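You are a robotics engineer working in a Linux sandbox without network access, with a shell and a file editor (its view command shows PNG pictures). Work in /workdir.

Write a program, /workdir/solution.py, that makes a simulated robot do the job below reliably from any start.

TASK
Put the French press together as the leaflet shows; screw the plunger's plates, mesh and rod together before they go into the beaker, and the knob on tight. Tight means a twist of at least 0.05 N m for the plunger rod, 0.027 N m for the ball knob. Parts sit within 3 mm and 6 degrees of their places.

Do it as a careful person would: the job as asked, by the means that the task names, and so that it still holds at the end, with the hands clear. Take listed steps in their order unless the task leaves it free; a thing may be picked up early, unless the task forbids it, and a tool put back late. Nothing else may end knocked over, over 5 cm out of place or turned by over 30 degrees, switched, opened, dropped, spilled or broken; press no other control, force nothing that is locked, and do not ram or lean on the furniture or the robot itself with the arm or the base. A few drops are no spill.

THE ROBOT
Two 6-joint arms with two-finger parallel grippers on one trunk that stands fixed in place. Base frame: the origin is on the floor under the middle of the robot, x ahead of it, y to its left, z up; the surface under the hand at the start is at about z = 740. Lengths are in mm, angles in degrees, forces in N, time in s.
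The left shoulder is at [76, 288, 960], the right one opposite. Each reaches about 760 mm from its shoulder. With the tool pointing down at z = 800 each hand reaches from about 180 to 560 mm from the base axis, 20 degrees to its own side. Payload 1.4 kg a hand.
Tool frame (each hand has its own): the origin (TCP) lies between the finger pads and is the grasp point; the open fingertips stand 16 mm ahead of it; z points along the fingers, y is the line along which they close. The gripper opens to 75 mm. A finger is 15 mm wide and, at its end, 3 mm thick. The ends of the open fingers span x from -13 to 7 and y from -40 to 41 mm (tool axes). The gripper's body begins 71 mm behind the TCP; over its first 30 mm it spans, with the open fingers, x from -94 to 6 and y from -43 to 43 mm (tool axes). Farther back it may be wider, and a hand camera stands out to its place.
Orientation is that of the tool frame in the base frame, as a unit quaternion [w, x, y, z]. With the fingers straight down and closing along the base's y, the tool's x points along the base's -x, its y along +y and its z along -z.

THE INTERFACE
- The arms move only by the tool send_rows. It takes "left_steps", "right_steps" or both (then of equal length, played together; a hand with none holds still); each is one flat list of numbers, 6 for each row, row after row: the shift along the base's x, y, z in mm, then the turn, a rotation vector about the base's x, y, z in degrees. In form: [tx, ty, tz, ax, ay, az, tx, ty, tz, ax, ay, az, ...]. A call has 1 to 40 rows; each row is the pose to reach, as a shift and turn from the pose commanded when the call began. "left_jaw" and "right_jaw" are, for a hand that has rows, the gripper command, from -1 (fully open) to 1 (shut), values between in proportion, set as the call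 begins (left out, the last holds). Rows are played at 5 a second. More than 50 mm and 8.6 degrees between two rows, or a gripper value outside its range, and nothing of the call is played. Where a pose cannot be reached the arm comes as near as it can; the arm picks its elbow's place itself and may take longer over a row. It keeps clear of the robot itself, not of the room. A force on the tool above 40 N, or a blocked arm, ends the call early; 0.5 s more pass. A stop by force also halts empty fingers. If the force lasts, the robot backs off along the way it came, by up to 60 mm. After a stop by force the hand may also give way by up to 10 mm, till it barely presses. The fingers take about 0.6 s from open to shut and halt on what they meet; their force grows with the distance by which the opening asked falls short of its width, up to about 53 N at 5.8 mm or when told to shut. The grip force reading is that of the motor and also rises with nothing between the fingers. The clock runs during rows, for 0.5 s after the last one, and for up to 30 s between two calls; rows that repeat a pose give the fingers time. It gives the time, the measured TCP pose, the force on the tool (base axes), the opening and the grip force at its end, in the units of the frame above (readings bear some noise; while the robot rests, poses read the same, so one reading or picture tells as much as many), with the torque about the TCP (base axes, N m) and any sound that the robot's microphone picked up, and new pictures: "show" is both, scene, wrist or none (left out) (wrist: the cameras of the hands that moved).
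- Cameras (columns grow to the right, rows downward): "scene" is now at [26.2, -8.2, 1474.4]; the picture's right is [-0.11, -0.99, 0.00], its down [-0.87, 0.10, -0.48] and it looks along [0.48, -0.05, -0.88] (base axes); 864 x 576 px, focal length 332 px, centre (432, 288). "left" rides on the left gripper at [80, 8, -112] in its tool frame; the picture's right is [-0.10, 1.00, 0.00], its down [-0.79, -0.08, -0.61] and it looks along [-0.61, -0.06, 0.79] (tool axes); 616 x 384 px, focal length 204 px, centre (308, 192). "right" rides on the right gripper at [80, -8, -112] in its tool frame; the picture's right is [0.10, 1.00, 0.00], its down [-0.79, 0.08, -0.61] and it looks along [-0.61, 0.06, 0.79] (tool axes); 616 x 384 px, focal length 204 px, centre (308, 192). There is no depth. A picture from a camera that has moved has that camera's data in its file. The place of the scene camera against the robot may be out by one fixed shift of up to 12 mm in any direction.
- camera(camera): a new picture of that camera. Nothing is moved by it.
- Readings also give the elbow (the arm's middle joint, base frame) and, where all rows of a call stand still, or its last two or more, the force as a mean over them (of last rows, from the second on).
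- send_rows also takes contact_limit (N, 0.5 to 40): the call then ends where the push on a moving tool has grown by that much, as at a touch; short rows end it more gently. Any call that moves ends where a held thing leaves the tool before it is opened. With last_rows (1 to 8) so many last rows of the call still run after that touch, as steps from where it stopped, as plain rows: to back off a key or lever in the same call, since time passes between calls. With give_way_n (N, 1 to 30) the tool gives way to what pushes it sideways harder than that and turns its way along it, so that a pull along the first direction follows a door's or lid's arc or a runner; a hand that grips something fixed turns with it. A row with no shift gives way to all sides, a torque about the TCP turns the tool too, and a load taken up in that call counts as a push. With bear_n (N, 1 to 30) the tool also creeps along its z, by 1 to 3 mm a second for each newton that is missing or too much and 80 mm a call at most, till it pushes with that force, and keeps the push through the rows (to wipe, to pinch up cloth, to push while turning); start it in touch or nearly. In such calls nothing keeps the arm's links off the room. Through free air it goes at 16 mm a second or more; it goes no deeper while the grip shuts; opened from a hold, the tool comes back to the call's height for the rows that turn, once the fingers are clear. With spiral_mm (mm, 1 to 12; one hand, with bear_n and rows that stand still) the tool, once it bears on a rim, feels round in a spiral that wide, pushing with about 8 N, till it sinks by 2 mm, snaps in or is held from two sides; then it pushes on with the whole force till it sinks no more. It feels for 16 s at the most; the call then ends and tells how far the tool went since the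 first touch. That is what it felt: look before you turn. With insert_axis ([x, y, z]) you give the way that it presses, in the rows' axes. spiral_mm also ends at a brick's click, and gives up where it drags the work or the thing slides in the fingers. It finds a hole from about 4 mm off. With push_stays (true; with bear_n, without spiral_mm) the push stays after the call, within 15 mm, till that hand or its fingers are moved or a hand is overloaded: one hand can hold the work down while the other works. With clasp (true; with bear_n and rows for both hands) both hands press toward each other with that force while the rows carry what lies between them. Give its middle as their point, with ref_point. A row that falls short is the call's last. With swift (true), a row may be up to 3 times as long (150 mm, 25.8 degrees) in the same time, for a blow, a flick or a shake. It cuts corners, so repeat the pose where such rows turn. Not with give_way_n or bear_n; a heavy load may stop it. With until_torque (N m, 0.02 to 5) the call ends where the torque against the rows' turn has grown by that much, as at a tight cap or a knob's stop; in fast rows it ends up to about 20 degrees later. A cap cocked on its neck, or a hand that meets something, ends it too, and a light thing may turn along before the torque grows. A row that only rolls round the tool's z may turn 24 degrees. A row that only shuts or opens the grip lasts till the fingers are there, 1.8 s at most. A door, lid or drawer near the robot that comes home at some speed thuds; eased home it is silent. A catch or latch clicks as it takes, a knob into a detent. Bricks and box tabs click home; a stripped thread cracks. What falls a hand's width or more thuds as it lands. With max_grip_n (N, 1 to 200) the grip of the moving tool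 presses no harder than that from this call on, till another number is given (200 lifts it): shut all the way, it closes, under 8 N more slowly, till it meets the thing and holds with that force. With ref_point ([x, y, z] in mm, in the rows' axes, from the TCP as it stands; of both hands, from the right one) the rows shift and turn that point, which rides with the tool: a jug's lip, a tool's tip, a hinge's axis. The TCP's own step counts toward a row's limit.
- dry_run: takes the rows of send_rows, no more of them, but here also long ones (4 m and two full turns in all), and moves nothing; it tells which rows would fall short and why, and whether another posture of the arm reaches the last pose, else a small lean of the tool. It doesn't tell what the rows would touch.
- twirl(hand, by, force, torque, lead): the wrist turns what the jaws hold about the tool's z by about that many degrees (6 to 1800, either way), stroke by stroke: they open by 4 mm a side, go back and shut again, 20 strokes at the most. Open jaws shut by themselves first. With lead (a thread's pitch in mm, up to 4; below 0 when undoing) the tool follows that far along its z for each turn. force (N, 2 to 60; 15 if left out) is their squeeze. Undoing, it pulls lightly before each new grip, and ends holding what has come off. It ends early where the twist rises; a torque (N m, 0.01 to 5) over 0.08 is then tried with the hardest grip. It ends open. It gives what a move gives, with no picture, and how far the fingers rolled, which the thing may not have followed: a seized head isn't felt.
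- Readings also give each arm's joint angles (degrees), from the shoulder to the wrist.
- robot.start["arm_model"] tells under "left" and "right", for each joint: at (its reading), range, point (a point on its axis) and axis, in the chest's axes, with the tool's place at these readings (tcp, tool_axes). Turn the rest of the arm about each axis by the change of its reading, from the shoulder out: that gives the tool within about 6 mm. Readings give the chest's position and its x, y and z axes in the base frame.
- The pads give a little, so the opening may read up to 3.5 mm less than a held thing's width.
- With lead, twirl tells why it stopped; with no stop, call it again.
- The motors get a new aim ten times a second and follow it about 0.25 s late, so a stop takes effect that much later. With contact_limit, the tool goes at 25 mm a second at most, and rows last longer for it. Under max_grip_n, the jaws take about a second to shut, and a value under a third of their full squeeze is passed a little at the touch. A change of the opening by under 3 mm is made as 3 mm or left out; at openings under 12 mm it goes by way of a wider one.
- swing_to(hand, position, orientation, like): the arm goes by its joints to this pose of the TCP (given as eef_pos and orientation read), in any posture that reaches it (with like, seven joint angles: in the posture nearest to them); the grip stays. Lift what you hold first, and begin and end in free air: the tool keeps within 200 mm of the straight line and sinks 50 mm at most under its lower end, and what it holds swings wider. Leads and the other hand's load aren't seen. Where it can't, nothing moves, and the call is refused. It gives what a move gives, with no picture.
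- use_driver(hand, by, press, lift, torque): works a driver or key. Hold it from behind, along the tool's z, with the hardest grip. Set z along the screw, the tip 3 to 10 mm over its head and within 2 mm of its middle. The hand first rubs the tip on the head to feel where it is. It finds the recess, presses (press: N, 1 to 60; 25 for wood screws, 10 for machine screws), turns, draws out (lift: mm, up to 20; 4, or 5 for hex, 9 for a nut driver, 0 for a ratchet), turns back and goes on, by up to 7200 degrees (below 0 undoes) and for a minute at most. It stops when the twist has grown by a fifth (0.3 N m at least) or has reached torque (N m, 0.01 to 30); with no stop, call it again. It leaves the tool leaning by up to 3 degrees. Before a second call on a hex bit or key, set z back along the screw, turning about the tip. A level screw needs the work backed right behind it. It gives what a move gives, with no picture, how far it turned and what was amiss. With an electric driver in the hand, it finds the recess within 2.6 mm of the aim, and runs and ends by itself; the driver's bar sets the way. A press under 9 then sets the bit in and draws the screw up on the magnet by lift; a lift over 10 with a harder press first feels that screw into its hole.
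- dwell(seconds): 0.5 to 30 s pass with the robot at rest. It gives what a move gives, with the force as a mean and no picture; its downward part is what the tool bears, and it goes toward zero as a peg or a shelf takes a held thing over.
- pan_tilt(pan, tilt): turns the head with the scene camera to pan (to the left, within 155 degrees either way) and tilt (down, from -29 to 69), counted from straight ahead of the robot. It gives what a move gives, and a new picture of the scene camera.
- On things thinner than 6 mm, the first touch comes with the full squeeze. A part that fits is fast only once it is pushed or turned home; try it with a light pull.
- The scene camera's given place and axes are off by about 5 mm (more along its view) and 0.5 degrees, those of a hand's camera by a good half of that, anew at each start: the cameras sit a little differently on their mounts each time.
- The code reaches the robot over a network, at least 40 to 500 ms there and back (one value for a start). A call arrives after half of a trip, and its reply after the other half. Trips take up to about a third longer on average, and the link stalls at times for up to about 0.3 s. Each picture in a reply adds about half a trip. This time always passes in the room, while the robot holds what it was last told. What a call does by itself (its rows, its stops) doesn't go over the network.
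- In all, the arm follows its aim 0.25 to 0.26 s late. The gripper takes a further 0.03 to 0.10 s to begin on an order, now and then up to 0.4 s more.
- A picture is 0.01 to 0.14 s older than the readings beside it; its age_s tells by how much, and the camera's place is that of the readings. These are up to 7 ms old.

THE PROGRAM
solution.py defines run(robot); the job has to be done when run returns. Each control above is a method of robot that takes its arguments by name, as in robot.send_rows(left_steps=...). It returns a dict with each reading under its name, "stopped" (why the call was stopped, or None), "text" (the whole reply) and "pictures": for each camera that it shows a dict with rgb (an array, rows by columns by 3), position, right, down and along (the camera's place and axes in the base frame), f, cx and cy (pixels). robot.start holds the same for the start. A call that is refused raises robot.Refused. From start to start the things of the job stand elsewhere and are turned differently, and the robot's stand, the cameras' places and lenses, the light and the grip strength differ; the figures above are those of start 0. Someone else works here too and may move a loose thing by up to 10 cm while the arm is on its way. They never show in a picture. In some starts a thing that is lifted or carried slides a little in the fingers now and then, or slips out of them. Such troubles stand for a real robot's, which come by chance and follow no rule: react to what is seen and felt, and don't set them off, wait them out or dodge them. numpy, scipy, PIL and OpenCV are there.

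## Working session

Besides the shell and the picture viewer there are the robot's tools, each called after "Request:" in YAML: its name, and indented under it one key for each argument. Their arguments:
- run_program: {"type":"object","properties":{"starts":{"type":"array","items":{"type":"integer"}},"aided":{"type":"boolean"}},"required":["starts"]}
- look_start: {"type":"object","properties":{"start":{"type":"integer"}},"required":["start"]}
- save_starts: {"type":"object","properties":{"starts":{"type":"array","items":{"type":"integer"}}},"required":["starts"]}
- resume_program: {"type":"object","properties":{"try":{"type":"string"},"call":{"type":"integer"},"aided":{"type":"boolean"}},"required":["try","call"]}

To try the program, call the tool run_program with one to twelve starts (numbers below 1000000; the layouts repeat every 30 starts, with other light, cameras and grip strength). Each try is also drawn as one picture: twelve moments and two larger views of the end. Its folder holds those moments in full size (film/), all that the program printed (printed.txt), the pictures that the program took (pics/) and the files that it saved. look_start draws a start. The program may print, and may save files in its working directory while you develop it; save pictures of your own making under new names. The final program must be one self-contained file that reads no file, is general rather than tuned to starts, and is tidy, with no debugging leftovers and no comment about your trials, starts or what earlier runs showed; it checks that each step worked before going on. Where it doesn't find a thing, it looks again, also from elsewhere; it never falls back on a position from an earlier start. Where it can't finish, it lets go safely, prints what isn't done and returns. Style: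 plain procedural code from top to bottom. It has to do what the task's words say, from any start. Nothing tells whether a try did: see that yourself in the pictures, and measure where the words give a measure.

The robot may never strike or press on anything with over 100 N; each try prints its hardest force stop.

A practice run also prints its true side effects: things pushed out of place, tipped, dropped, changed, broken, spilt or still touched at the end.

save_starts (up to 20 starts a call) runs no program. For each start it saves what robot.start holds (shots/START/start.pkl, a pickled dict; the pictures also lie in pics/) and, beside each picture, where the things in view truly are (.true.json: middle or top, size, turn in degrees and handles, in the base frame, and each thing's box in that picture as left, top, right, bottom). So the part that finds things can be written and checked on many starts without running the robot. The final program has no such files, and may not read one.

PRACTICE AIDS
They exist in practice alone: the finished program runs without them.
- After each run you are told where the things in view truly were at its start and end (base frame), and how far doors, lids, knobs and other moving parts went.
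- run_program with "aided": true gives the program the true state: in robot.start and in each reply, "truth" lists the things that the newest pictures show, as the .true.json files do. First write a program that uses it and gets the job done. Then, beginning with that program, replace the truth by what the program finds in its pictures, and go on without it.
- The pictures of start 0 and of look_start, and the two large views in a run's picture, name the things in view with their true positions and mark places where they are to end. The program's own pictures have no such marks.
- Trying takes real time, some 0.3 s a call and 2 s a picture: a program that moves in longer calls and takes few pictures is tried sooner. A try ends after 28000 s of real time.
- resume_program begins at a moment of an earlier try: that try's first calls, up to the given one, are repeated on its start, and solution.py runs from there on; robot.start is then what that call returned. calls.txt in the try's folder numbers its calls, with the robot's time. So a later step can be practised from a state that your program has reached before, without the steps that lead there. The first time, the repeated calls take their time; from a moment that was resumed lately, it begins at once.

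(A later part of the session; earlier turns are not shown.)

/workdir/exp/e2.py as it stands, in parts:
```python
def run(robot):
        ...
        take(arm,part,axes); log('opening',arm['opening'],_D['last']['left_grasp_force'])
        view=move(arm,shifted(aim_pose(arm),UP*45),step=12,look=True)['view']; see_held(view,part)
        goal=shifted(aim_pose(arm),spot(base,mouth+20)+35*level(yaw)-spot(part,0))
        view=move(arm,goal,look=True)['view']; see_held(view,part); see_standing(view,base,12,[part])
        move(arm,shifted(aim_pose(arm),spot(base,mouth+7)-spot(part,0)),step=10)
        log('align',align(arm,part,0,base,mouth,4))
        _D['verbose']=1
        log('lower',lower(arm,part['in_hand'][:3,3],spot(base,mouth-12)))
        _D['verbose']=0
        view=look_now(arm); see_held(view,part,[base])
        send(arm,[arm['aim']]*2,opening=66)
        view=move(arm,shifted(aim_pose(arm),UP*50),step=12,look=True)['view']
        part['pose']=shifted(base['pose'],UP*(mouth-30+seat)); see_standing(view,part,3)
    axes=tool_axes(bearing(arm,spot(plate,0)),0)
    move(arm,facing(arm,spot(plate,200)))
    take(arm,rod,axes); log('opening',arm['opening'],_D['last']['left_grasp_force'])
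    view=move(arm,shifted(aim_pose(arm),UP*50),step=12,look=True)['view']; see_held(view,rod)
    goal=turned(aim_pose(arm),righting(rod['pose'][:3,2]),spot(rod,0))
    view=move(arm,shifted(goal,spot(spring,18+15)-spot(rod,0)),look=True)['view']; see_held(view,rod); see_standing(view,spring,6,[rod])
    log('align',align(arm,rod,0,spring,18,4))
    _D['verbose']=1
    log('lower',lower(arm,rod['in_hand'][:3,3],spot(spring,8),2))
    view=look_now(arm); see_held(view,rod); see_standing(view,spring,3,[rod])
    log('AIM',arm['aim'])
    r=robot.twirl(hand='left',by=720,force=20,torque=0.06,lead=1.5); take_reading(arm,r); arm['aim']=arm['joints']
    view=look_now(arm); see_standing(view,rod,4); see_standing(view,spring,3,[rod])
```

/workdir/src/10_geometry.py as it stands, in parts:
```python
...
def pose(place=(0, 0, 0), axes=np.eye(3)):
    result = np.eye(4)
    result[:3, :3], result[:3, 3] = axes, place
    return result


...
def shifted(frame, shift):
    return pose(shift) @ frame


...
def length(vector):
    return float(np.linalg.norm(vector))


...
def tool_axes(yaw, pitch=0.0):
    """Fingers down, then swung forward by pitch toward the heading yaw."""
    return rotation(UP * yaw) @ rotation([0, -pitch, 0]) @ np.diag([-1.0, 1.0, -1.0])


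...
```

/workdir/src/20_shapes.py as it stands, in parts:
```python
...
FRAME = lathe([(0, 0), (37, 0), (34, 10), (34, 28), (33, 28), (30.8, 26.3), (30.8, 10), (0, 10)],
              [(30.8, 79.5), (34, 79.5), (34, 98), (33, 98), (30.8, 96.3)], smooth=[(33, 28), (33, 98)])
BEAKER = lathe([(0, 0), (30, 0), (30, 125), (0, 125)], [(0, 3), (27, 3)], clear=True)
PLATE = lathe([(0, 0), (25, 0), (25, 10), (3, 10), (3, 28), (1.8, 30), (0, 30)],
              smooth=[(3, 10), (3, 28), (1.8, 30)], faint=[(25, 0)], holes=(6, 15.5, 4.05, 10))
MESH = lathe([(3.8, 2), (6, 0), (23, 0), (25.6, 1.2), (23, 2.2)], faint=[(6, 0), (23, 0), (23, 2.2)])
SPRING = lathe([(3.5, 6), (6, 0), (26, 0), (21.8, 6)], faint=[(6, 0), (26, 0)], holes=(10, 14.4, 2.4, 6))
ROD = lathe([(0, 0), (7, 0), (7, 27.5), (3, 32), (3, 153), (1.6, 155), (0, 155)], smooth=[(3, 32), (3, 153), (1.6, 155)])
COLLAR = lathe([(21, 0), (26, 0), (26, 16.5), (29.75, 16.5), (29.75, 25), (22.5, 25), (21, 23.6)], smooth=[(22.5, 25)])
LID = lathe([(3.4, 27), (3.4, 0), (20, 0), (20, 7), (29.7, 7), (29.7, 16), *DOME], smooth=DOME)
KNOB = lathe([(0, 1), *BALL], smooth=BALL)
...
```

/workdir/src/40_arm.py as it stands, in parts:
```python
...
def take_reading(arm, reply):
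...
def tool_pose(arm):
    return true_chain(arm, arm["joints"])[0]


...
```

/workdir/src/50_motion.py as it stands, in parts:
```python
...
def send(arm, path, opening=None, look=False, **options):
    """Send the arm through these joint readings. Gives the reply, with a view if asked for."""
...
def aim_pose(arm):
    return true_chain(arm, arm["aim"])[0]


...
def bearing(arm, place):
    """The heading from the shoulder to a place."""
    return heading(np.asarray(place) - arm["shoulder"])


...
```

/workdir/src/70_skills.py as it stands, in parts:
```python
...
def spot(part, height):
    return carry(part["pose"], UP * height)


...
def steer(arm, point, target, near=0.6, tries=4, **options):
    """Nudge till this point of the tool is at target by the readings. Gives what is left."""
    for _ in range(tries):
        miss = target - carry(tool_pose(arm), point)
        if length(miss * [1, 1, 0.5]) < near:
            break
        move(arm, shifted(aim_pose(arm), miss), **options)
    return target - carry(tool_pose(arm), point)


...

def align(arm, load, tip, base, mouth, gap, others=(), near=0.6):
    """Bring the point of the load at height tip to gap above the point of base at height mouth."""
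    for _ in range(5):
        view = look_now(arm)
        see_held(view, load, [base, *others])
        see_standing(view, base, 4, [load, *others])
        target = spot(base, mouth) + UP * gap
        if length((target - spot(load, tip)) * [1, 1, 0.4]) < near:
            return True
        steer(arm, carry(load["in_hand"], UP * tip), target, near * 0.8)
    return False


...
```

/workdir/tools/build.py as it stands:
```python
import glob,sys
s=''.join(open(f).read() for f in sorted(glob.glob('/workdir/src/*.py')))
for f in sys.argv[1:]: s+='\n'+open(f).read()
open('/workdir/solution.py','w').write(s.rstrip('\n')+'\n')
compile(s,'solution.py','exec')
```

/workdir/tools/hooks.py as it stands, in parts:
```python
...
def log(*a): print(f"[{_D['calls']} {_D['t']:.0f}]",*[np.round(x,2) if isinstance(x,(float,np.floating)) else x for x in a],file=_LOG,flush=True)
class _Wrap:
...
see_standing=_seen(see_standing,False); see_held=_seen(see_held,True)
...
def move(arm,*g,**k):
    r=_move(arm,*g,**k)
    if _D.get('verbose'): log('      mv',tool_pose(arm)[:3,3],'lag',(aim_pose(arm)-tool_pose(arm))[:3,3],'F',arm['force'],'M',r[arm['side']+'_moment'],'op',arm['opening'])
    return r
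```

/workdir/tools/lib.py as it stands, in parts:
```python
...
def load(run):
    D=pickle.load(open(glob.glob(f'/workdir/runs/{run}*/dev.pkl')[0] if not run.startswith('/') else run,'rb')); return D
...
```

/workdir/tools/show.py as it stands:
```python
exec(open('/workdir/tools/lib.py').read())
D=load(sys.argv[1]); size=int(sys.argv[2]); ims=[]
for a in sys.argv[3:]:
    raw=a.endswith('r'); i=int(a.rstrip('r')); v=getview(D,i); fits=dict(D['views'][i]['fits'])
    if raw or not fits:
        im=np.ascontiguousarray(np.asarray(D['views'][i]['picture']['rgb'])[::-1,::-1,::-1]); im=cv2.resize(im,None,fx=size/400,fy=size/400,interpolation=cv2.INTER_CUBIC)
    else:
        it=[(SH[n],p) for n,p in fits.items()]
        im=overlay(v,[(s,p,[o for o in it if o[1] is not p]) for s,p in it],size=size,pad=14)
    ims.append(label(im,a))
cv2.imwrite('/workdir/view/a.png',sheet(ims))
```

```bash
cd /workdir; cat > tools/L <<'E'
#!/bin/bash
# tools/L run [from] [to] : compact log
sed -n "${2:-1},${3:-9999}p" /workdir/runs/$1*/log.txt | sed 's/\.0\b//g; s/  */ /g; s/\[ /[/g; s/ \]/]/g; s/, /,/g' | cut -c1-${W:-220}
E
chmod +x tools/L; tools/L 011
```

```text
[8 23] cal [402.68 201.17 740.] 90.11 [0.06 -0.92 0.19 -5.52 1.27 -0.8] [0.17 -1.21 -1.76] 5
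[9 28] pitch 0
[10 30] v10 stand mesh disc [448.59 248.26 755.58] m 0.97 | ([445,240,757],0,[756,758],-90)
[11 32] v11 stand mesh disc [448.71 248.49 755.08] m 0.94 | ([445,240,757],0,[756,758],-90)
[13 34] v12 stand mesh disc [448.13 248.43 755.07] m 0.87 | ([445,240,757],0,[756,758],-90)
[14 37] v13 held mesh disc [448.86 248.46 754.59] m 0.88 inhand [-2.45 0.39 10.48] ax [-0.51 0.4 -57.3] lean 0.41 | ([445,240,757],0,[756,758],-88)
[14 37] opening 49.5 27.3
[15 39] v14 held mesh disc [446.35 247.91 794.66] m 0.82 inhand [-3.41 0.1 9.99] ax [-0.44 0.45 -57.3] lean 1.11 | ([444,240,796],1,[795,798],-85)
[16 41] v15 held mesh disc [393.92 242.66 795.27] m 0.77 inhand [-2.81 -0.17 9.76] ax [-0.35 0.4 -57.3] lean 0.65 | ([392,237,797],1,[795,798],-85)
[16 41] v15 stand bottom plate [357.29 246.09 742.57] m 0.96 | ([355,240,759],0,[744,774],-90)
[18 44] v16 held mesh disc [357.58 245.27 781.48] m 0.74 inhand [-3.07 0.09 9.51] ax [-0.29 0.36 -57.3] lean 0.49 | ([355,239,782],1,[781,784],-85)
[18 44] v16 stand bottom plate [358.07 246.01 742.54] m 0.74 | ([355,240,759],0,[744,774],-90)
[21 47] v17 held mesh disc [357.8 246.03 776.32] m 0.81 inhand [-3.21 0.11 9.58] ax [-0.3 0.37 -57.3] lean 0.26 | ([355,239,777],0,[776,778],-85)
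[21 47] v17 stand bottom plate [358.24 246.79 742.34] m 0.79 | ([355,240,759],0,[744,774],-90)
[24 50] v18 held mesh disc [358.47 246.72 775.24] m 0.88 inhand [-3.46 0.21 9.82] ax [-0.34 0.44 -57.3] lean 0.32 | ([355,239,776],0,[775,778],-85)
[24 50] v18 stand bottom plate [358.26 247.36 742.37] m 0.73 | ([355,240,759],0,[744,774],-90)
[29 56] v19 held mesh disc [357.01 248.02 776.33] m 0.8 inhand [-3.37 0.17 9.76] ax [-0.3 0.5 -57.3] lean 0.67 | ([354,240,778],1,[776,779],-85)
[29 56] v19 stand bottom plate [358.38 247.5 742.37] m 0.77 | ([355,240,759],0,[744,774],-90)
[34 62] v20 held mesh disc [358.71 247.71 777.22] m 0.76 inhand [-3.28 0.12 9.64] ax [-0.27 0.52 -57.3] lean 0.46 | ([356,240,778],0,[777,779],-85)
[34 62] v20 stand bottom plate [358.29 247.23 742.25] m 0.77 | ([355,240,759],0,[744,774],-90)
[38 68] align False
[39 69] mv [355.4 247.62 784.01] lag [-1. 0.29 -2.23] F [0.9 0.5 1.] M [0.02,0,0.01] op 48.6
[40 70] mv [354.82 247.51 780.97] lag [-0.78 0.47 -2.18] F [-0.1 -0.1 0.8] M [0.02,0.02,0] op 48.6
[41 72] mv [354.05 248.03 777.83] lag [0.11 0.1 -2.04] F [-0.4 0. 0.5] M [0,0.04,0.01] op 48.6
[42 73] mv [353.67 247.68 774.7] lag [1.23 0.19 -1.92] F [-0.7 0.9 0.6] M [0.02,0.03,-0.03] op 48.6
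[43 74] mv [354.09 247.47 771.66] lag [1.89 0.39 -1.88] F [-1.6 0.3 -0.1] M [0.03,0.05,-0.01] op 48.6
[44 76] mv [354.9 247.59 769.31] lag [1.83 0.44 -1.61] F [-1.4 0.1 1.2] M [0.03,-0.03,0.02] op 48.6
[44 76] lower -0.58
[45 76] v21 held mesh disc [358.18 247.11 759.81] m 0.91 inhand [-3.64 0.14 9.79] ax [-0.39 0.66 -57.29] lean 0.75 | ([355,240,761],1,[760,762],-85)
[47 80] v22 stand mesh disc [358.32 246.93 752.75] m 0.92 | ([355,240,755],0,[754,756],-85)
[47 80] pitch 0
[48 82] v23 stand spring plate [447.52 155.98 755.8] m 0.9 | ([445,150,759],0,[756,762],-90)
[49 84] v24 stand spring plate [447.46 156.47 755.4] m 0.82 | ([445,150,759],0,[756,762],-90)
[51 86] v25 stand spring plate [448.05 156.4 754.8] m 0.86 | ([445,150,759],0,[756,762],-90)
[52 90] v26 held spring plate [449.23 156.39 752.83] m 0.83 inhand [-4.47 -0.06 13.04] ax [-0.5 -0.16 -57.3] lean 0.44 | ([445,150,759],0,[756,762],-90)
[52 90] opening 49.8 27.8
[53 92] v27 held spring plate [446.01 157.74 791.61] m 0.79 inhand [-4.47 -0.29 12.95] ax [-0.41 -0.12 -57.3] lean 1.15 | ([442,151,797],1,[794,801],-90)
[54 94] v28 held spring plate [395.53 237.23 794.47] m 0.74 inhand [-4.4 0.05 12.7] ax [-0.29 -0.18 -57.3] lean 0.54 | ([392,230,800],0,[796,803],-90)
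[54 94] v28 stand mesh disc [358.64 247.75 752.81] m 0.95 | ([355,240,755],0,[754,756],-85)
[56 96] v29 held spring plate [358.08 247.16 781.55] m 0.77 inhand [-4.34 0.09 12.64] ax [-0.25 -0.23 -57.3] lean 0.62 | ([354,240,787],1,[783,790],-90)
[56 96] v29 stand mesh disc [358.75 247.59 752.87] m 0.99 | ([355,240,755],0,[754,756],-85)
[61 102] v30 held spring plate [358.67 248.19 777.] m 0.82 inhand [-4.25 0.1 12.4] ax [-0.16 -0.26 -57.3] lean 0.34 | ([355,241,782],0,[779,785],-90)
[61 102] v30 stand mesh disc [358.84 247.55 752.9] m 0.91 | ([355,240,755],0,[754,756],-85)
[63 104] v31 held spring plate [358.7 247.74 776.89] m 0.82 inhand [-4.2 0.08 12.29] ax [-0.08 -0.28 -57.3] lean 0.41 | ([355,241,782],0,[778,785],-90)
[63 104] v31 stand mesh disc [358.68 247.16 752.92] m 0.91 | ([355,240,755],0,[754,756],-85)
[63 104] align True
[64 106] mv [354.58 248.59 785.71] lag [-0.22 -0.49 -1.13] F [0.1 0. -0.2] M [0.05,0.03,0.02] op 49.8
[65 107] mv [354.8 248.19 783.51] lag [-0.53 -0.73 -1.93] F [-0.3 0.7 0.3] M [0,0.03,0] op 49.8
[66 108] mv [355.02 247.55 780.86] lag [-1. -0.38 -2.28] F [0.2 0.5 0.6] M [-0.01,0.04,-0.02] op 49.8
[67 110] mv [354.45 248.08 777.48] lag [-0.88 -0.68 -1.88] F [-3.6 -0.1 1.1] M [0.02,0.01,0.02] op 49.8
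[68 111] mv [354.97 247.66 774.18] lag [-1.4 -0.46 -1.59] F [-0.6 0.1 1.2] M [0,0.03,-0.02] op 49.8
[69 112] mv [354.38 247.75 773.29] lag [-1.21 -0.42 -1.99] F [-0.3 0.3 1.7] M [-0.02,0.08,-0.05] op 49.8
[69 112] lower 0.11
[70 112] v32 held spring plate [358.7 247.04 761.42] m 0.75 inhand [-4.14 0.15 12.24] ax [-0.02 -0.31 -57.3] lean 0.49 | ([355,241,766],0,[763,769],-90)
[72 116] v33 stand spring plate [358.16 247.07 754.71] m 0.84 | ([355,241,759],0,[756,762],-90)
[74 120] v34 stand plunger rod [357.93 155.81 743.98] m 0.75 | ([355,150,821],0,[744,899],-90)
[75 122] v35 stand plunger rod [360.2 155.06 743.97] m 0.59 | ([355,150,821],0,[744,899],-90)
[77 124] v36 stand plunger rod [359.75 155.22 743.94] m 0.71 | ([355,150,821],0,[744,899],-90)
[78 127] v37 held plunger rod [357.85 155.51 742.14] m 0.71 inhand [-1.28 0.04 124.48] ax [-0.2 -0.1 -57.3] lean 0.27 | ([355,150,822],0,[744,899],-90)
[78 127] opening 4.8 57.5
[79 129] v38 held plunger rod [357.78 155.68 785.47] m 0.76 inhand [-1.68 0.01 124.67] ax [-0.03 -0.05 -57.3] lean 0.47 | ([355,149,865],0,[787,942],-90)
[80 131] v39 held plunger rod [358.05 246.5 789.2] m 0.84 inhand [-1.76 -0.01 124.77] ax [0.04 -0.07 -57.3] lean 0.1 | ([355,240,868],0,[791,946],-90)
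[80 131] v39 stand spring plate [358.01 247.19 754.66] m 0.93 | ([355,241,759],0,[756,762],-90)
[81 131] v40 held plunger rod [358.11 246.5 789.25] m 0.82 inhand [-1.87 -0.05 124.8] ax [0.08 -0.07 -57.3] lean 0.12 | ([355,240,868],0,[791,946],-90)
[81 131] v40 stand spring plate [358.03 247.3 754.63] m 0.93 | ([355,241,759],0,[756,762],-90)
[86 138] v41 held plunger rod [358.38 246.93 776.36] m 0.76 inhand [-2.09 -0.5 124.88] ax [0.12 0.17 -57.3] lean 0.6 | ([354,241,855],0,[778,933],-90)
[86 138] v41 stand spring plate [358.2 247.63 754.55] m 0.94 | ([355,241,759],0,[756,762],-90)
[89 141] v42 held plunger rod [358.37 247.68 776.22] m 0.77 inhand [-2.13 -0.57 124.93] ax [0.11 0.25 -57.3] lean 0.58 | ([354,241,855],0,[778,933],-90)
[89 141] v42 stand spring plate [358.21 247.83 754.53] m 0.95 | ([355,241,759],0,[756,762],-90)
[89 141] align True
[90 143] mv [355.12 249.27 900.04] lag [-0.32 0.67 0.25] F [0.8 -0.2 -0.9] M [0.06,0.01,0.02] op 4.8
[91 144] mv [354.23 249.68 898.64] lag [0.91 0.11 -0.36] F [1.2 0.2 -0.6] M [0.08,0.04,0.01] op 4.8
[92 145] mv [355.13 249.48 897.74] lag [1.05 -0.18 -1.47] F [-0.9 -0.6 -0.3] M [0.04,0.06,0.01] op 4.8
[93 147] mv [356.34 248.98 895.84] lag [0.16 -0.01 -1.57] F [0.3 -0.3 0.3] M [0.02,0.01,-0.01] op 4.8
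[94 148] mv [355.56 248.86 892.74] lag [-0.07 0.41 -0.46] F [0.5 0. 0.3] M [0.03,0.06,-0.02] op 4.8
[95 149] mv [355.36 249.07 891.04] lag [-0.26 0.6 -0.76] F [1.2 -0.1 1.1] M [0.01,0.01,0] op 4.8
[96 151] mv [355.47 249.2 890.99] lag [-0.61 0.69 -2.7] F [1.6 -0.9 2.1] M [-0.01,-0.05,-0.02] op 4.8
[97 152] mv [355.57 249.31 890.89] lag [-1.21 0.91 -4.59] F [2.9 -1. 2.7] M [0.04,-0.03,0.02] op 4.8
[98 153] mv [355.07 249.3 890.94] lag [-1.29 1.15 -6.62] F [2.4 -1. 3.9] M [0.06,-0.06,0] op 4.8
[98 153] lower 3.53
[99 153] v43 held plunger rod [358.48 247.78 766.14] m 0.73 inhand [-2.06 -0.65 124.94] ax [0.08 0.32 -57.3] lean 0.99 | ([354,242,846],1,[768,923],-90)
[99 153] v43 stand spring plate [358.33 248.94 754.47] m 0.94 | ([355,242,759],1,[756,763],-90)
[99 153] AIM [9.52 22.98 99.17 63.21 88.4 0.3]
[100 223] >> twirl None ['fingers rolled: 103','strokes: 5']
[101 223] v44 stand plunger rod [354.84 247.54 766.19] m 0.53 | ([351,242,845],0,[768,923],171)
[101 223] v44 stand spring plate [353.46 249.91 754.37] m 0.96 | ([351,243,759],0,[756,762],-96)
```

```bash
cd /workdir; cat >> tools/hooks.py <<'E'
import copy as _cp, base64 as _b64, zlib as _zl
_ARMS={}; _PARTS={}; _D['snap']={}
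_new_arm,_new_part,_send=new_arm,new_part,send
def new_arm(robot,side): _ARMS[side]=_new_arm(robot,side); return _ARMS[side]
def new_part(name,*a,**k): _PARTS[name]=_new_part(name,*a,**k); return _PARTS[name]
def _snap(): _D['snap'][_D['calls']]=_zl.compress(_pk.dumps(({s:{k:v for k,v in a.items() if k!='robot'} for s,a in _ARMS.items()},{n:{k:v for k,v in p.items() if k!='shape'} for n,p in _PARTS.items()},_D['T'])))
_ga=_Wrap.__getattr__
def _ga2(s,n):
    f=_ga(s,n)
    def g(**k): _snap(); return f(**k)
    return g
_Wrap.__getattr__=_ga2
def restore(robot):
    arms,parts,T=_pk.loads(_zl.decompress(_b64.b64decode(STATE))); _D['T']={**T,**_D['T']}
    SH={'copper frame':FRAME,'glass beaker':BEAKER,'bottom plate':PLATE,'mesh disc':MESH,'spring plate':SPRING,'plunger rod':ROD,'strainer collar':COLLAR,'copper lid':LID,'ball knob':KNOB}
    for a in arms.values(): a['robot']=robot
    for n,p in parts.items(): p['shape']=globals().get('SHAPES',SH).get(n) or SH.get(n)
    _ARMS.update(arms); _PARTS.update(parts); return arms,parts
E
cat > tools/state.py <<'E'
import pickle,glob,sys,base64
D=pickle.load(open(glob.glob(f'/workdir/runs/{sys.argv[1]}*/dev.pkl')[0],'rb'))
open('/workdir/exp/state.py','w').write('STATE=%r\n'%base64.b64encode(D['snap'][int(sys.argv[2])]))
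E
python3 - <<'E'
p='/workdir/src/70_skills.py'; s=open(p).read()
s=s.replace('''        move(arm, shifted(aim_pose(arm), miss), **options)''','''        move(arm, shifted(aim_pose(arm), miss * (0.9 if length(miss) > 4 else 0.7)), **options)''')
s=s.replace('others=(), near=0.6):','others=(), near=0.9):')
open(p,'w').write(s)
p='/workdir/exp/e2.py'; s=open(p).read()
s=s[:s.index("    r=robot.twirl")]+'''    _D['verbose']=0
    axis=spot(spring,0); b=bearing(arm,axis); h=tool_pose(arm)[2,3]
    def at(tw,z): 
        A=tool_axes(b+tw); return pose(np.r_[axis[:2],z]-A@[-2,0,0],A)
    def tr(): return [(n[:5],_D['T'][n]['centre'],_D['T'][n]['foot_top_z'],_D['T'][n]['yaw'],_D['T'][n]['tilt']) for n in ('plunger rod','bottom plate')]
    tw=0
    for k in range(7):
        r=move(arm,at(tw,h-3),at(-100,h-3) if tw<=0 else at(0,h-3),at(-100,h-3),look=True); log('turned',tool_pose(arm)[:3,3],r['left_contact_force'],r['left_moment'],tr())
        move(arm,at(-100,h),opening=40,rest=2)
        view=move(arm,at(0,h),look=True)['view']; see_standing(view,spring,6); axis=spot(spring,0)
        tw=100; move(arm,at(tw,h)); send(arm,[arm['aim']]*2,opening=0,max_grip_n=200)
'''
open(p,'w').write(s)
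E
python3 tools/build.py exp/e2.py tools/hooks.py
```

```text
(no output)
```

Request:
run_program:
  starts: [25]
  aided: true

```text
start 25: the program ran to its end; ended at 274 s after 123 calls; force stops 0; side effects: press rod is still touched; picture: runs/012_start25/film.png
truly, at the start (base frame, mm): copper frame middle [427.0, -74.0, 789.0], turned 151.0 degrees; glass beaker middle [463.0, -334.0, 806.0], turned -90.0 degrees; bottom plate middle [355.0, 240.0, 759.0], turned -90.0 degrees; mesh disc middle [445.0, 240.0, 757.0], turned -90.0 degrees; spring plate middle [445.0, 150.0, 759.0], turned -90.0 degrees; strainer collar middle [463.0, -238.0, 756.0], turned -90.0 degrees; copper lid middle [367.0, -334.0, 757.0], turned -90.0 degrees; plunger rod middle [355.0, 150.0, 821.0], turned -90.0 degrees; ball knob middle [367.0, -238.0, 757.0], turned -90.0 degrees; teal tray middle [415.0, -286.0, 747.0], turned -90.0 degrees; blue tray middle [400.0, 195.0, 752.0], turned -90.0 degrees; leaflet middle [646.0, -67.0, 873.0], turned -92.0 degrees
truly, at the end (base frame, mm): copper frame middle [427.0, -74.0, 789.0], turned 151.0 degrees; glass beaker middle [463.0, -334.0, 806.0], turned -90.0 degrees; mesh disc middle [344.0, 241.0, 755.0], turned -109.0 degrees; spring plate middle [344.0, 242.0, 759.0], turned -109.0 degrees; strainer collar middle [463.0, -238.0, 756.0], turned -90.0 degrees; copper lid middle [367.0, -334.0, 757.0], turned -90.0 degrees; plunger rod middle [344.0, 241.0, 842.0], turned 58.0 degrees; ball knob middle [367.0, -238.0, 757.0], turned -90.0 degrees; blue tray middle [400.0, 195.0, 752.0], turned -90.0 degrees; red napkin middle [361.0, -626.0, 756.0], its own corners [[326.0, -599.0, 741.0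], [373.0, -547.0, 752.0], [459.0, -594.0, 766.0], [299.0, -721.0, 741.0]], 32% lying open; teal tray middle [415.0, -286.0, 747.0], turned -90.0 degrees; leaflet middle [646.0, -67.0, 873.0], turned -92.0 degrees
```

```bash
cd /workdir; tools/L 012 | grep -v " v[0-9]* \(held\|stand\)\| mv "
```

```text
[8 23] cal [402.2 201.31 740.] 90.16 [0.03 -1.1 0.14 -5.27 1.26 -0.78] [0.17 -1.21 -1.76] 5
[9 27] pitch 0
[16 39] opening 49.5 28
[25 51] align True
[31 60] lower 0.12
[34 64] pitch 0
[39 73] opening 49.8 27.5
[55 94] align True
[62 104] lower -0.63
[71 119] opening 4.8 57.9
[78 128] align True
[87 140] lower 3.3
[88 140] AIM [9.8 22.1 100.34 62.36 88.68 0.3]
[89 146] turned [356.42 248.24 891.31] [0.1,-0.4,2] [-0.08,0.05,0.02] [('plung',[354,242,845],[768,923],171,1),('botto',[354,241,759],[744,774],-90,1)]
[94 165] turned [356.92 249.8 890.69] [2.2,-0.4,1.8] [-0.05,0.05,0.02] [('plung',[353,241,845],[767,922],-28,0),('botto',[353,241,759],[744,774],-92,0)]
[99 184] turned [355.85 250.48 890.17] [4.3,-1.8,1.6] [-0.02,0.08,0.07] [('plung',[352,242,844],[767,922],133,1),('botto',[352,241,759],[744,774],-97,0)]
[104 204] turned [353.71 250.97 891.12] [1.6,-0.6,3.3] [-0.03,0.06,0.06] [('plung',[350,242,844],[766,921],-67,1),('botto',[351,241,759],[744,775],-99,1)]
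[109 223] turned [353.05 249.7 889.98] [0.9,-0.4,2] [-0.04,-0.01,0.03] [('plung',[349,242,843],[765,921],95,1),('botto',[349,241,759],[744,774],-103,1)]
[114 242] turned [351.06 250.71 890.08] [2.6,-0.9,1.2] [0.02,-0.03,0.01] [('plung',[347,242,843],[765,920],-103,1),('botto',[346,241,759],[744,775],-107,1)]
[119 262] turned [349.02 250.87 890.57] [1.9,-0.2,3.4] [-0.03,0.04,0.04] [('plung',[345,242,842],[764,920],58,1),('botto',[345,241,759],[744,774],-110,1)]
```

```bash
cd /workdir; python3 tools/state.py 012 119; cat > exp/e4.py <<'E'
def run(robot):
    arms,P=restore(robot); arm=arms['left']; spring=P['spring plate']; rod=P['plunger rod']
    axis=spot(spring,0); b=bearing(arm,axis); h=tool_pose(arm)[2,3]
    def at(tw,z): 
        A=tool_axes(b+tw); return pose(np.r_[axis[:2],z]-A@[-2,0,0],A)
    def tr(): return [(n[:5],_D['T'][n]['centre'],_D['T'][n]['foot_top_z'],_D['T'][n]['yaw'],_D['T'][n]['tilt']) for n in ('plunger rod','spring plate','bottom plate')]
    for k,press in enumerate((3,3,3,3,3,3,12,22)):
        move(arm,at(-100,h),opening=40,rest=2)
        view=move(arm,at(100,h),look=True) if 0 else move(arm,at(0,h),at(100,h),look=True)['view']; see_standing(view,spring,6); axis=spot(spring,0)
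        send(arm,[arm['aim']]*2,opening=0,max_grip_n=200)
        if k<5:
            r=move(arm,at(100,h-press),at(0,h-press),at(-100,h-press),look=True); log('turned',tool_pose(arm)[:3,3],r['left_contact_force'],r['left_moment'],tr())
        else:
            move(arm,at(100,h-press),step=4)
            for tw in (80,60,30,0,-30,-60,-100):
                r=move(arm,at(tw,h-press),look=True,rest=3); log(press,tw,tool_pose(arm)[:3,3],'lag6',(arm['aim']-arm['joints'])[5],r['left_contact_force'],r['left_moment'],tr()[::2])
    move(arm,at(-100,h),opening=40,rest=2)
E
python3 tools/build.py exp/e4.py exp/state.py tools/hooks.py
```

```text
(no output)
```

Request:
resume_program:
  try: "012_start25"
  call: 119
  aided: true

```text
start 25: the program ran to its end; ended at 448 s after 54 calls; force stops 0; side effects: none; picture: runs/013_start25/film.png
truly, at the start (base frame, mm): copper frame middle [427.0, -74.0, 789.0], turned 151.0 degrees; glass beaker middle [463.0, -334.0, 806.0], turned -90.0 degrees; bottom plate middle [355.0, 240.0, 759.0], turned -90.0 degrees; mesh disc middle [445.0, 240.0, 757.0], turned -90.0 degrees; spring plate middle [445.0, 150.0, 759.0], turned -90.0 degrees; strainer collar middle [463.0, -238.0, 756.0], turned -90.0 degrees; copper lid middle [367.0, -334.0, 757.0], turned -90.0 degrees; plunger rod middle [355.0, 150.0, 821.0], turned -90.0 degrees; ball knob middle [367.0, -238.0, 757.0], turned -90.0 degrees; teal tray middle [415.0, -286.0, 747.0], turned -90.0 degrees; blue tray middle [400.0, 195.0, 752.0], turned -90.0 degrees; leaflet middle [646.0, -67.0, 873.0], turned -92.0 degrees
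truly, at the end (base frame, mm): copper frame middle [427.0, -74.0, 789.0], turned 151.0 degrees; glass beaker middle [463.0, -334.0, 806.0], turned -90.0 degrees; mesh disc middle [340.0, 262.0, 755.0], turned 167.0 degrees; spring plate middle [341.0, 262.0, 759.0], turned 166.0 degrees; strainer collar middle [463.0, -238.0, 756.0], turned -90.0 degrees; copper lid middle [367.0, -334.0, 757.0], turned -90.0 degrees; plunger rod middle [340.0, 261.0, 839.0], turned 152.0 degrees; ball knob middle [367.0, -238.0, 757.0], turned -90.0 degrees; blue tray middle [400.0, 196.0, 752.0], turned -90.0 degrees; red napkin middle [361.0, -626.0, 756.0], its own corners [[326.0, -599.0, 741.0], [373.0, -547.0, 752.0], [459.0, -594.0, 766.0], [299.0, -721.0, 741.0]], 32% lying open; teal tray middle [415.0, -286.0, 747.0], turned -90.0 degrees; leaflet middle [646.0, -67.0, 873.0], turned -92.0 degrees
```

```bash
cd /workdir; tools/L 013 | grep -v " v[0-9]* \(held\|stand\)\| mv "
```

```text
[4 280] turned [348.64 251.31 889.91] [-3.6,1.6,1.2] [-0.12,-0.03,-0.03] [('plung',[345,243,842],[764,919],-141,1),('sprin',[344,242,759],[756,763],-112,1),('botto',[345,242,759],[744,775],-112,1)]
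[8 298] turned [349.07 250.93 889.39] [4.2,-2.1,1.5] [0,0.04,0.05] [('plung',[345,243,841],[763,919],19,1),('sprin',[344,242,759],[756,763],-114,1),('botto',[345,242,759],[744,775],-114,1)]
[12 317] turned [347.45 251.52 888.84] [1.9,-0.7,1.8] [-0.08,0.07,0.02] [('plung',[344,244,841],[763,918],179,1),('sprin',[344,243,759],[756,763],-118,1),('botto',[344,243,759],[744,775],-118,1)]
[16 335] turned [347.69 252.85 889.09] [2.1,-0.7,2.2] [0,0.06,0.04] [('plung',[344,244,840],[762,918],-20,1),('sprin',[343,244,759],[756,763],-120,1),('botto',[344,243,759],[744,775],-120,1)]
[20 353] turned [346.6 254.65 889.01] [2,-0.1,1.7] [0,0.02,0.05] [('plung',[343,247,840],[762,917],142,1),('sprin',[343,247,759],[756,762],140,1),('botto',[342,246,759],[744,774],140,1)]
[25 367] 3 80 [343.82 254.41 889.02] lag6 -0.37 [-2,0.2,0.1] [-0.02,0.04,0] [('plung',[341,251,839],[762,917],123,0),('botto',[341,251,759],[744,774],121,0)]
[26 370] 3 60 [342.96 254.54 888.78] lag6 -0.57 [-1.1,-0.9,1.6] [0,0.02,0.05] [('plung',[342,251,839],[762,917],104,0),('botto',[342,250,759],[744,774],103,0)]
[27 372] 3 30 [340.42 255.81 888.97] lag6 -0.26 [-3.6,0.7,0.8] [-0.01,0.05,0.07] [('plung',[340,251,840],[762,917],73,0),('botto',[339,250,759],[744,774],73,0)]
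[28 375] 3 0 [342.34 255.77 889.08] lag6 -0.61 [-0.5,0.4,0.9] [0.04,0.02,0.05] [('plung',[342,249,839],[762,917],44,0),('botto',[342,249,759],[744,774],43,0)]
[29 378] 3 -30 [345.22 258.34 888.92] lag6 -0.37 [1.2,-0.1,1.9] [0,0.01,0.05] [('plung',[345,251,839],[762,917],14,0),('botto',[345,251,759],[744,774],13,0)]
[30 381] 3 -60 [346.06 257.82 888.85] lag6 -0.53 [0.5,-0.3,1.3] [0.04,0.04,0.04] [('plung',[344,250,839],[762,917],-16,0),('botto',[344,250,759],[744,774],-17,0)]
[31 384] 3 -100 [349.17 257.91 888.63] lag6 -0.68 [2.1,-0.7,2.6] [0,0.04,0.04] [('plung',[345,250,839],[762,917],-56,0),('botto',[345,250,759],[744,774],-55,0)]
[36 398] 12 80 [344.28 253.98 888.51] lag6 -0.76 [-2.4,-0.1,6] [0.12,0.06,0.05] [('plung',[342,250,839],[762,917],-69,0),('botto',[343,249,759],[744,774],-58,0)]
[37 401] 12 60 [340.24 253.35 888.27] lag6 -0.61 [-1.2,0.6,6.9] [0.09,0.03,0.03] [('plung',[339,249,839],[762,917],-84,0),('botto',[339,248,759],[744,774],-73,0)]
[38 404] 12 30 [336.95 256.9 888.37] lag6 -0.89 [-2.8,0.5,5.2] [0.05,-0.03,0.08] [('plung',[335,251,839],[762,917],-100,1),('botto',[335,251,759],[744,774],-88,1)]
[39 406] 12 0 [335.7 262.43 888.38] lag6 -0.76 [-0.8,-0.2,5.5] [0.02,-0.04,0.06] [('plung',[335,257,839],[762,917],-126,0),('botto',[335,257,759],[744,774],-114,0)]
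[40 409] 12 -30 [340.8 264.1 888.17] lag6 -0.78 [0.5,0.6,5.9] [-0.05,0.04,0.03] [('plung',[339,258,839],[762,917],-144,1),('botto',[339,259,759],[744,774],-132,1)]
[41 412] 12 -60 [346.26 263.03 887.92] lag6 -0.75 [1.6,-1,8.4] [-0.1,0,0.06] [('plung',[344,256,839],[762,917],-164,0),('botto',[344,256,759],[744,774],-151,0)]
[42 415] 12 -100 [347.47 262.93 887.53] lag6 -0.72 [1.2,-0.5,7.2] [-0.01,0.11,0.04] [('plung',[344,256,839],[762,917],-168,0),('botto',[344,256,759],[744,774],-155,0)]
[47 430] 22 80 [343.28 256.99 888.22] lag6 -0.69 [-1.9,1.2,12] [0.11,0.19,0.08] [('plung',[343,255,840],[762,917],-170,1),('botto',[344,255,759],[744,775],-157,1)]
[48 432] 22 60 [340.81 257.85 887.97] lag6 -0.77 [-1.7,-0.1,12.1] [0.18,0.07,0.07] [('plung',[342,255,840],[762,917],-174,1),('botto',[344,254,759],[744,775],-160,1)]
[49 435] 22 30 [339.84 261.41 887.12] lag6 -0.41 [-2.6,-1.1,11.5] [0.16,-0.1,0.08] [('plung',[342,255,840],[762,917],180,1),('botto',[342,253,759],[744,775],-166,1)]
[50 438] 22 0 [339.14 263.74 886.5] lag6 -0.9 [0.6,0.3,12.6] [0.04,-0.18,0.03] [('plung',[341,256,840],[762,917],172,1),('botto',[340,254,759],[744,775],-174,1)]
[51 440] 22 -30 [340.48 267.78 886.15] lag6 -0.73 [-1.7,1,12.1] [-0.18,-0.22,0.01] [('plung',[340,259,839],[762,917],159,1),('botto',[339,259,759],[744,774],173,1)]
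[52 443] 22 -60 [341.76 271.13 885.46] lag6 -0.81 [0.2,-1.2,11.5] [-0.13,-0.15,0] [('plung',[340,260,839],[762,917],155,0),('botto',[340,260,759],[744,774],170,0)]
[53 446] 22 -100 [345.55 272.01 884.72] lag6 -0.78 [-0.6,-0.3,10.6] [-0.15,0.04,0.03] [('plung',[341,261,839],[762,917],152,0),('botto',[340,261,759],[744,774],167,0)]
```

```bash
cd /workdir
python3 tools/state.py 012 119; cat > exp/e4.py <<'E'
def run(robot):
    arms,P=restore(robot); arm=arms['left']; spring=P['spring plate']; rod=P['plunger rod']
    take_reading(arm,robot.start); arm['aim']=arm['joints']
    spring['pose'][:2,3]=tool_pose(arm)[:2,3]; b=bearing(arm,spot(spring,0))
    def at(tw,z,x=-2): 
        A=tool_axes(b+tw); return pose(np.r_[axis[:2],z]-A@[x,0,0],A)
    def tr(): return [(n[:5],_D['T'][n]['centre'],_D['T'][n]['yaw'],_D['T'][n]['tilt']) for n in ('plunger rod','spring plate')]
    axis=spot(spring,0); move(arm,at(-100,890),at(0,890),opening=60)
    for h,x in ((915,-2),(890,-2),(890,-6)):
        view=move(arm,at(0,h+5),look=True,opening=50)['view']; see_standing(view,spring,10); axis=spot(spring,0)
        g=at(0,h,x); steer(arm,np.zeros(3),g[:3,3])
        r=send(arm,[arm['aim']]*2,opening=0,max_grip_n=200); p0=tool_pose(arm)[:3,3]; log('grip',h,x,r['left_grasp_force'],arm['opening'])
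        for k in range(9):
            e=p0-tool_pose(arm)[:3,3]
            r=move(arm,shifted(aim_pose(arm),[e[0],e[1],-7]),step=2,rest=3); log('  ',(tool_pose(arm)[:3,3]-p0),r.get('left_mean force'),r['left_moment'],r['left_grasp_force'])
            if r['stopped'] or e[2]>5: break
        move(arm,pose(tool_pose(arm)[:3,3],g[:3,:3]),step=6); send(arm,[arm['aim']]*2,opening=50,look=True); log(tr())
E
python3 tools/build.py exp/e4.py exp/state.py tools/hooks.py; tail -3 runs/013_start25/calls.txt
```

```text
171 443.3 s send_rows
172 446.2 s send_rows
173 447.9 s send_rows
```

Request:
resume_program:
  try: "013_start25"
  call: 173
  aided: true

```text
start 25: the program ran to its end; ended at 546 s after 47 calls; force stops 0; side effects: none; picture: runs/014_start25/film.png
truly, at the start (base frame, mm): copper frame middle [427.0, -74.0, 789.0], turned 151.0 degrees; glass beaker middle [463.0, -334.0, 806.0], turned -90.0 degrees; bottom plate middle [355.0, 240.0, 759.0], turned -90.0 degrees; mesh disc middle [445.0, 240.0, 757.0], turned -90.0 degrees; spring plate middle [445.0, 150.0, 759.0], turned -90.0 degrees; strainer collar middle [463.0, -238.0, 756.0], turned -90.0 degrees; copper lid middle [367.0, -334.0, 757.0], turned -90.0 degrees; plunger rod middle [355.0, 150.0, 821.0], turned -90.0 degrees; ball knob middle [367.0, -238.0, 757.0], turned -90.0 degrees; teal tray middle [415.0, -286.0, 747.0], turned -90.0 degrees; blue tray middle [400.0, 195.0, 752.0], turned -90.0 degrees; leaflet middle [646.0, -67.0, 873.0], turned -92.0 degrees
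truly, at the end (base frame, mm): copper frame middle [427.0, -74.0, 789.0], turned 151.0 degrees; glass beaker middle [463.0, -334.0, 806.0], turned -90.0 degrees; mesh disc middle [336.0, 262.0, 755.0], turned 172.0 degrees; spring plate middle [336.0, 262.0, 759.0], turned 171.0 degrees; strainer collar middle [463.0, -238.0, 756.0], turned -90.0 degrees; copper lid middle [367.0, -334.0, 757.0], turned -90.0 degrees; plunger rod middle [336.0, 261.0, 839.0], turned 157.0 degrees; ball knob middle [367.0, -238.0, 757.0], turned -90.0 degrees; blue tray middle [401.0, 195.0, 752.0], turned -90.0 degrees; red napkin middle [361.0, -626.0, 756.0], its own corners [[326.0, -599.0, 741.0], [373.0, -547.0, 752.0], [459.0, -594.0, 766.0], [299.0, -721.0, 741.0]], 32% lying open; teal tray middle [415.0, -286.0, 747.0], turned -90.0 degrees
```

```bash
cd /workdir; tools/L 014 | grep -v " v[0-9]* \(held\|stand\)\| mv "
```

```text
[5 458] grip 915 -2 58.3 4.5
[6 460] [0.1 0.21 -0.35] [4.39,-0.41,6.27] [-0.06,-0.03,0.04] 57.8
[7 463] [-0.39 0.52 -0.32] [4.3,-0.62,9.93] [-0.05,-0.03,-0.02] 57.7
[8 465] [-0.28 0.07 -0.6] [3.36,0.08,13.99] [-0.04,-0.08,-0.04] 58.2
[9 467] [-0.08 0.28 -0.7] [3.53,-0.29,17.83] [-0.07,-0.11,0.01] 58.8
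[10 470] [0.13 0.41 -0.92] [3.36,-0.18,21.52] [-0.09,-0.22,-0.04] 57.8
[11 472] [0.13 0.11 -1.05] [2.14,0.16,24.46] [-0.1,-0.28,-0.03] 58.4
[12 474] [-1.16 -0.22 -3.29] [0.98,0.52,28.29] [-0.09,-0.35,-0.02] 58.1
[13 477] [-1.04 -0.24 -5.98] [1.29,0.45,30.48] [-0.07,-0.46,-0.06] 58.4
[14 479] [0.2 -0. -12.42] [-1.42,0.59,29.99] [-0.14,-0.44,-0.01] 57.6
[16 483] [('plung',[338,261,839],153,0),('sprin',[338,262,759],168,0)]
[22 492] grip 890 -2 57.7 4.5
[23 494] [-0.09 0.45 -0.31] [2.5,-0.99,5.04] [-0.06,-0.03,-0.03] 58.1
[24 497] [-0.39 0.25 -0.37] [4.11,-0.75,9.48] [-0.07,-0.03,0] 58
[25 499] [-0.29 -0.18 -0.42] [3.41,-0.34,12.98] [-0.09,-0.03,0.02] 57.9
[26 501] [-0.08 0.13 -0.54] [3.46,-0.29,18.25] [-0.08,-0.13,0.02] 58.3
[27 504] [0.03 -0.19 -0.65] [3.11,-0.12,22.38] [-0.1,-0.2,0] 57.7
[28 506] [0.43 0.12 -1.02] [1.24,0.21,25.27] [-0.07,-0.29,-0.04] 57.9
[29 508] [0.45 -0.2 -3.41] [-0.27,-0.19,26.57] [-0.08,-0.32,-0.09] 58.1
[30 510] [-0. -0.18 -9.86] [-0.3,0.16,27.27] [-0.11,-0.33,-0.05] 57.3
[31 513] [1.05 0.01 -16.48] [-0.22,0.2,27.62] [-0.08,-0.34,-0.04] 58.1
[33 517] [('plung',[337,262,839],156,0),('sprin',[338,262,759],169,0)]
[37 523] grip 890 -6 57.8 4.8
[38 525] [0.2 0.11 -0.25] [2.66,-1.01,6.35] [-0.05,-0.08,0.02] 57.7
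[39 528] [-0.39 0.51 -0.11] [2.87,-0.83,9.61] [0,-0.04,0] 58.2
[40 530] [-0.18 -0.35 -0.28] [1.9,-0.35,13.81] [-0.06,-0.1,-0.02] 58.3
[41 532] [0.02 -0.13 -0.39] [2.83,-0.17,18.52] [-0.11,-0.18,0.03] 57.9
[42 535] [0.33 0.28 -0.55] [2.22,-0.23,23.04] [-0.03,-0.32,-0.02] 57.7
[43 537] [-0.06 0.48 -1.01] [0.97,0.08,26.49] [-0.02,-0.41,0] 58.3
[44 539] [-0.83 0.16 -5.45] [-0.13,0.23,28.01] [-0.04,-0.49,-0.04] 58
[45 542] [0.31 0.16 -10.68] [-1.18,-0.02,27.89] [-0.06,-0.47,-0.02] 57.9
[47 546] [('plung',[336,261,839],157,0),('sprin',[336,262,759],171,0)]
```

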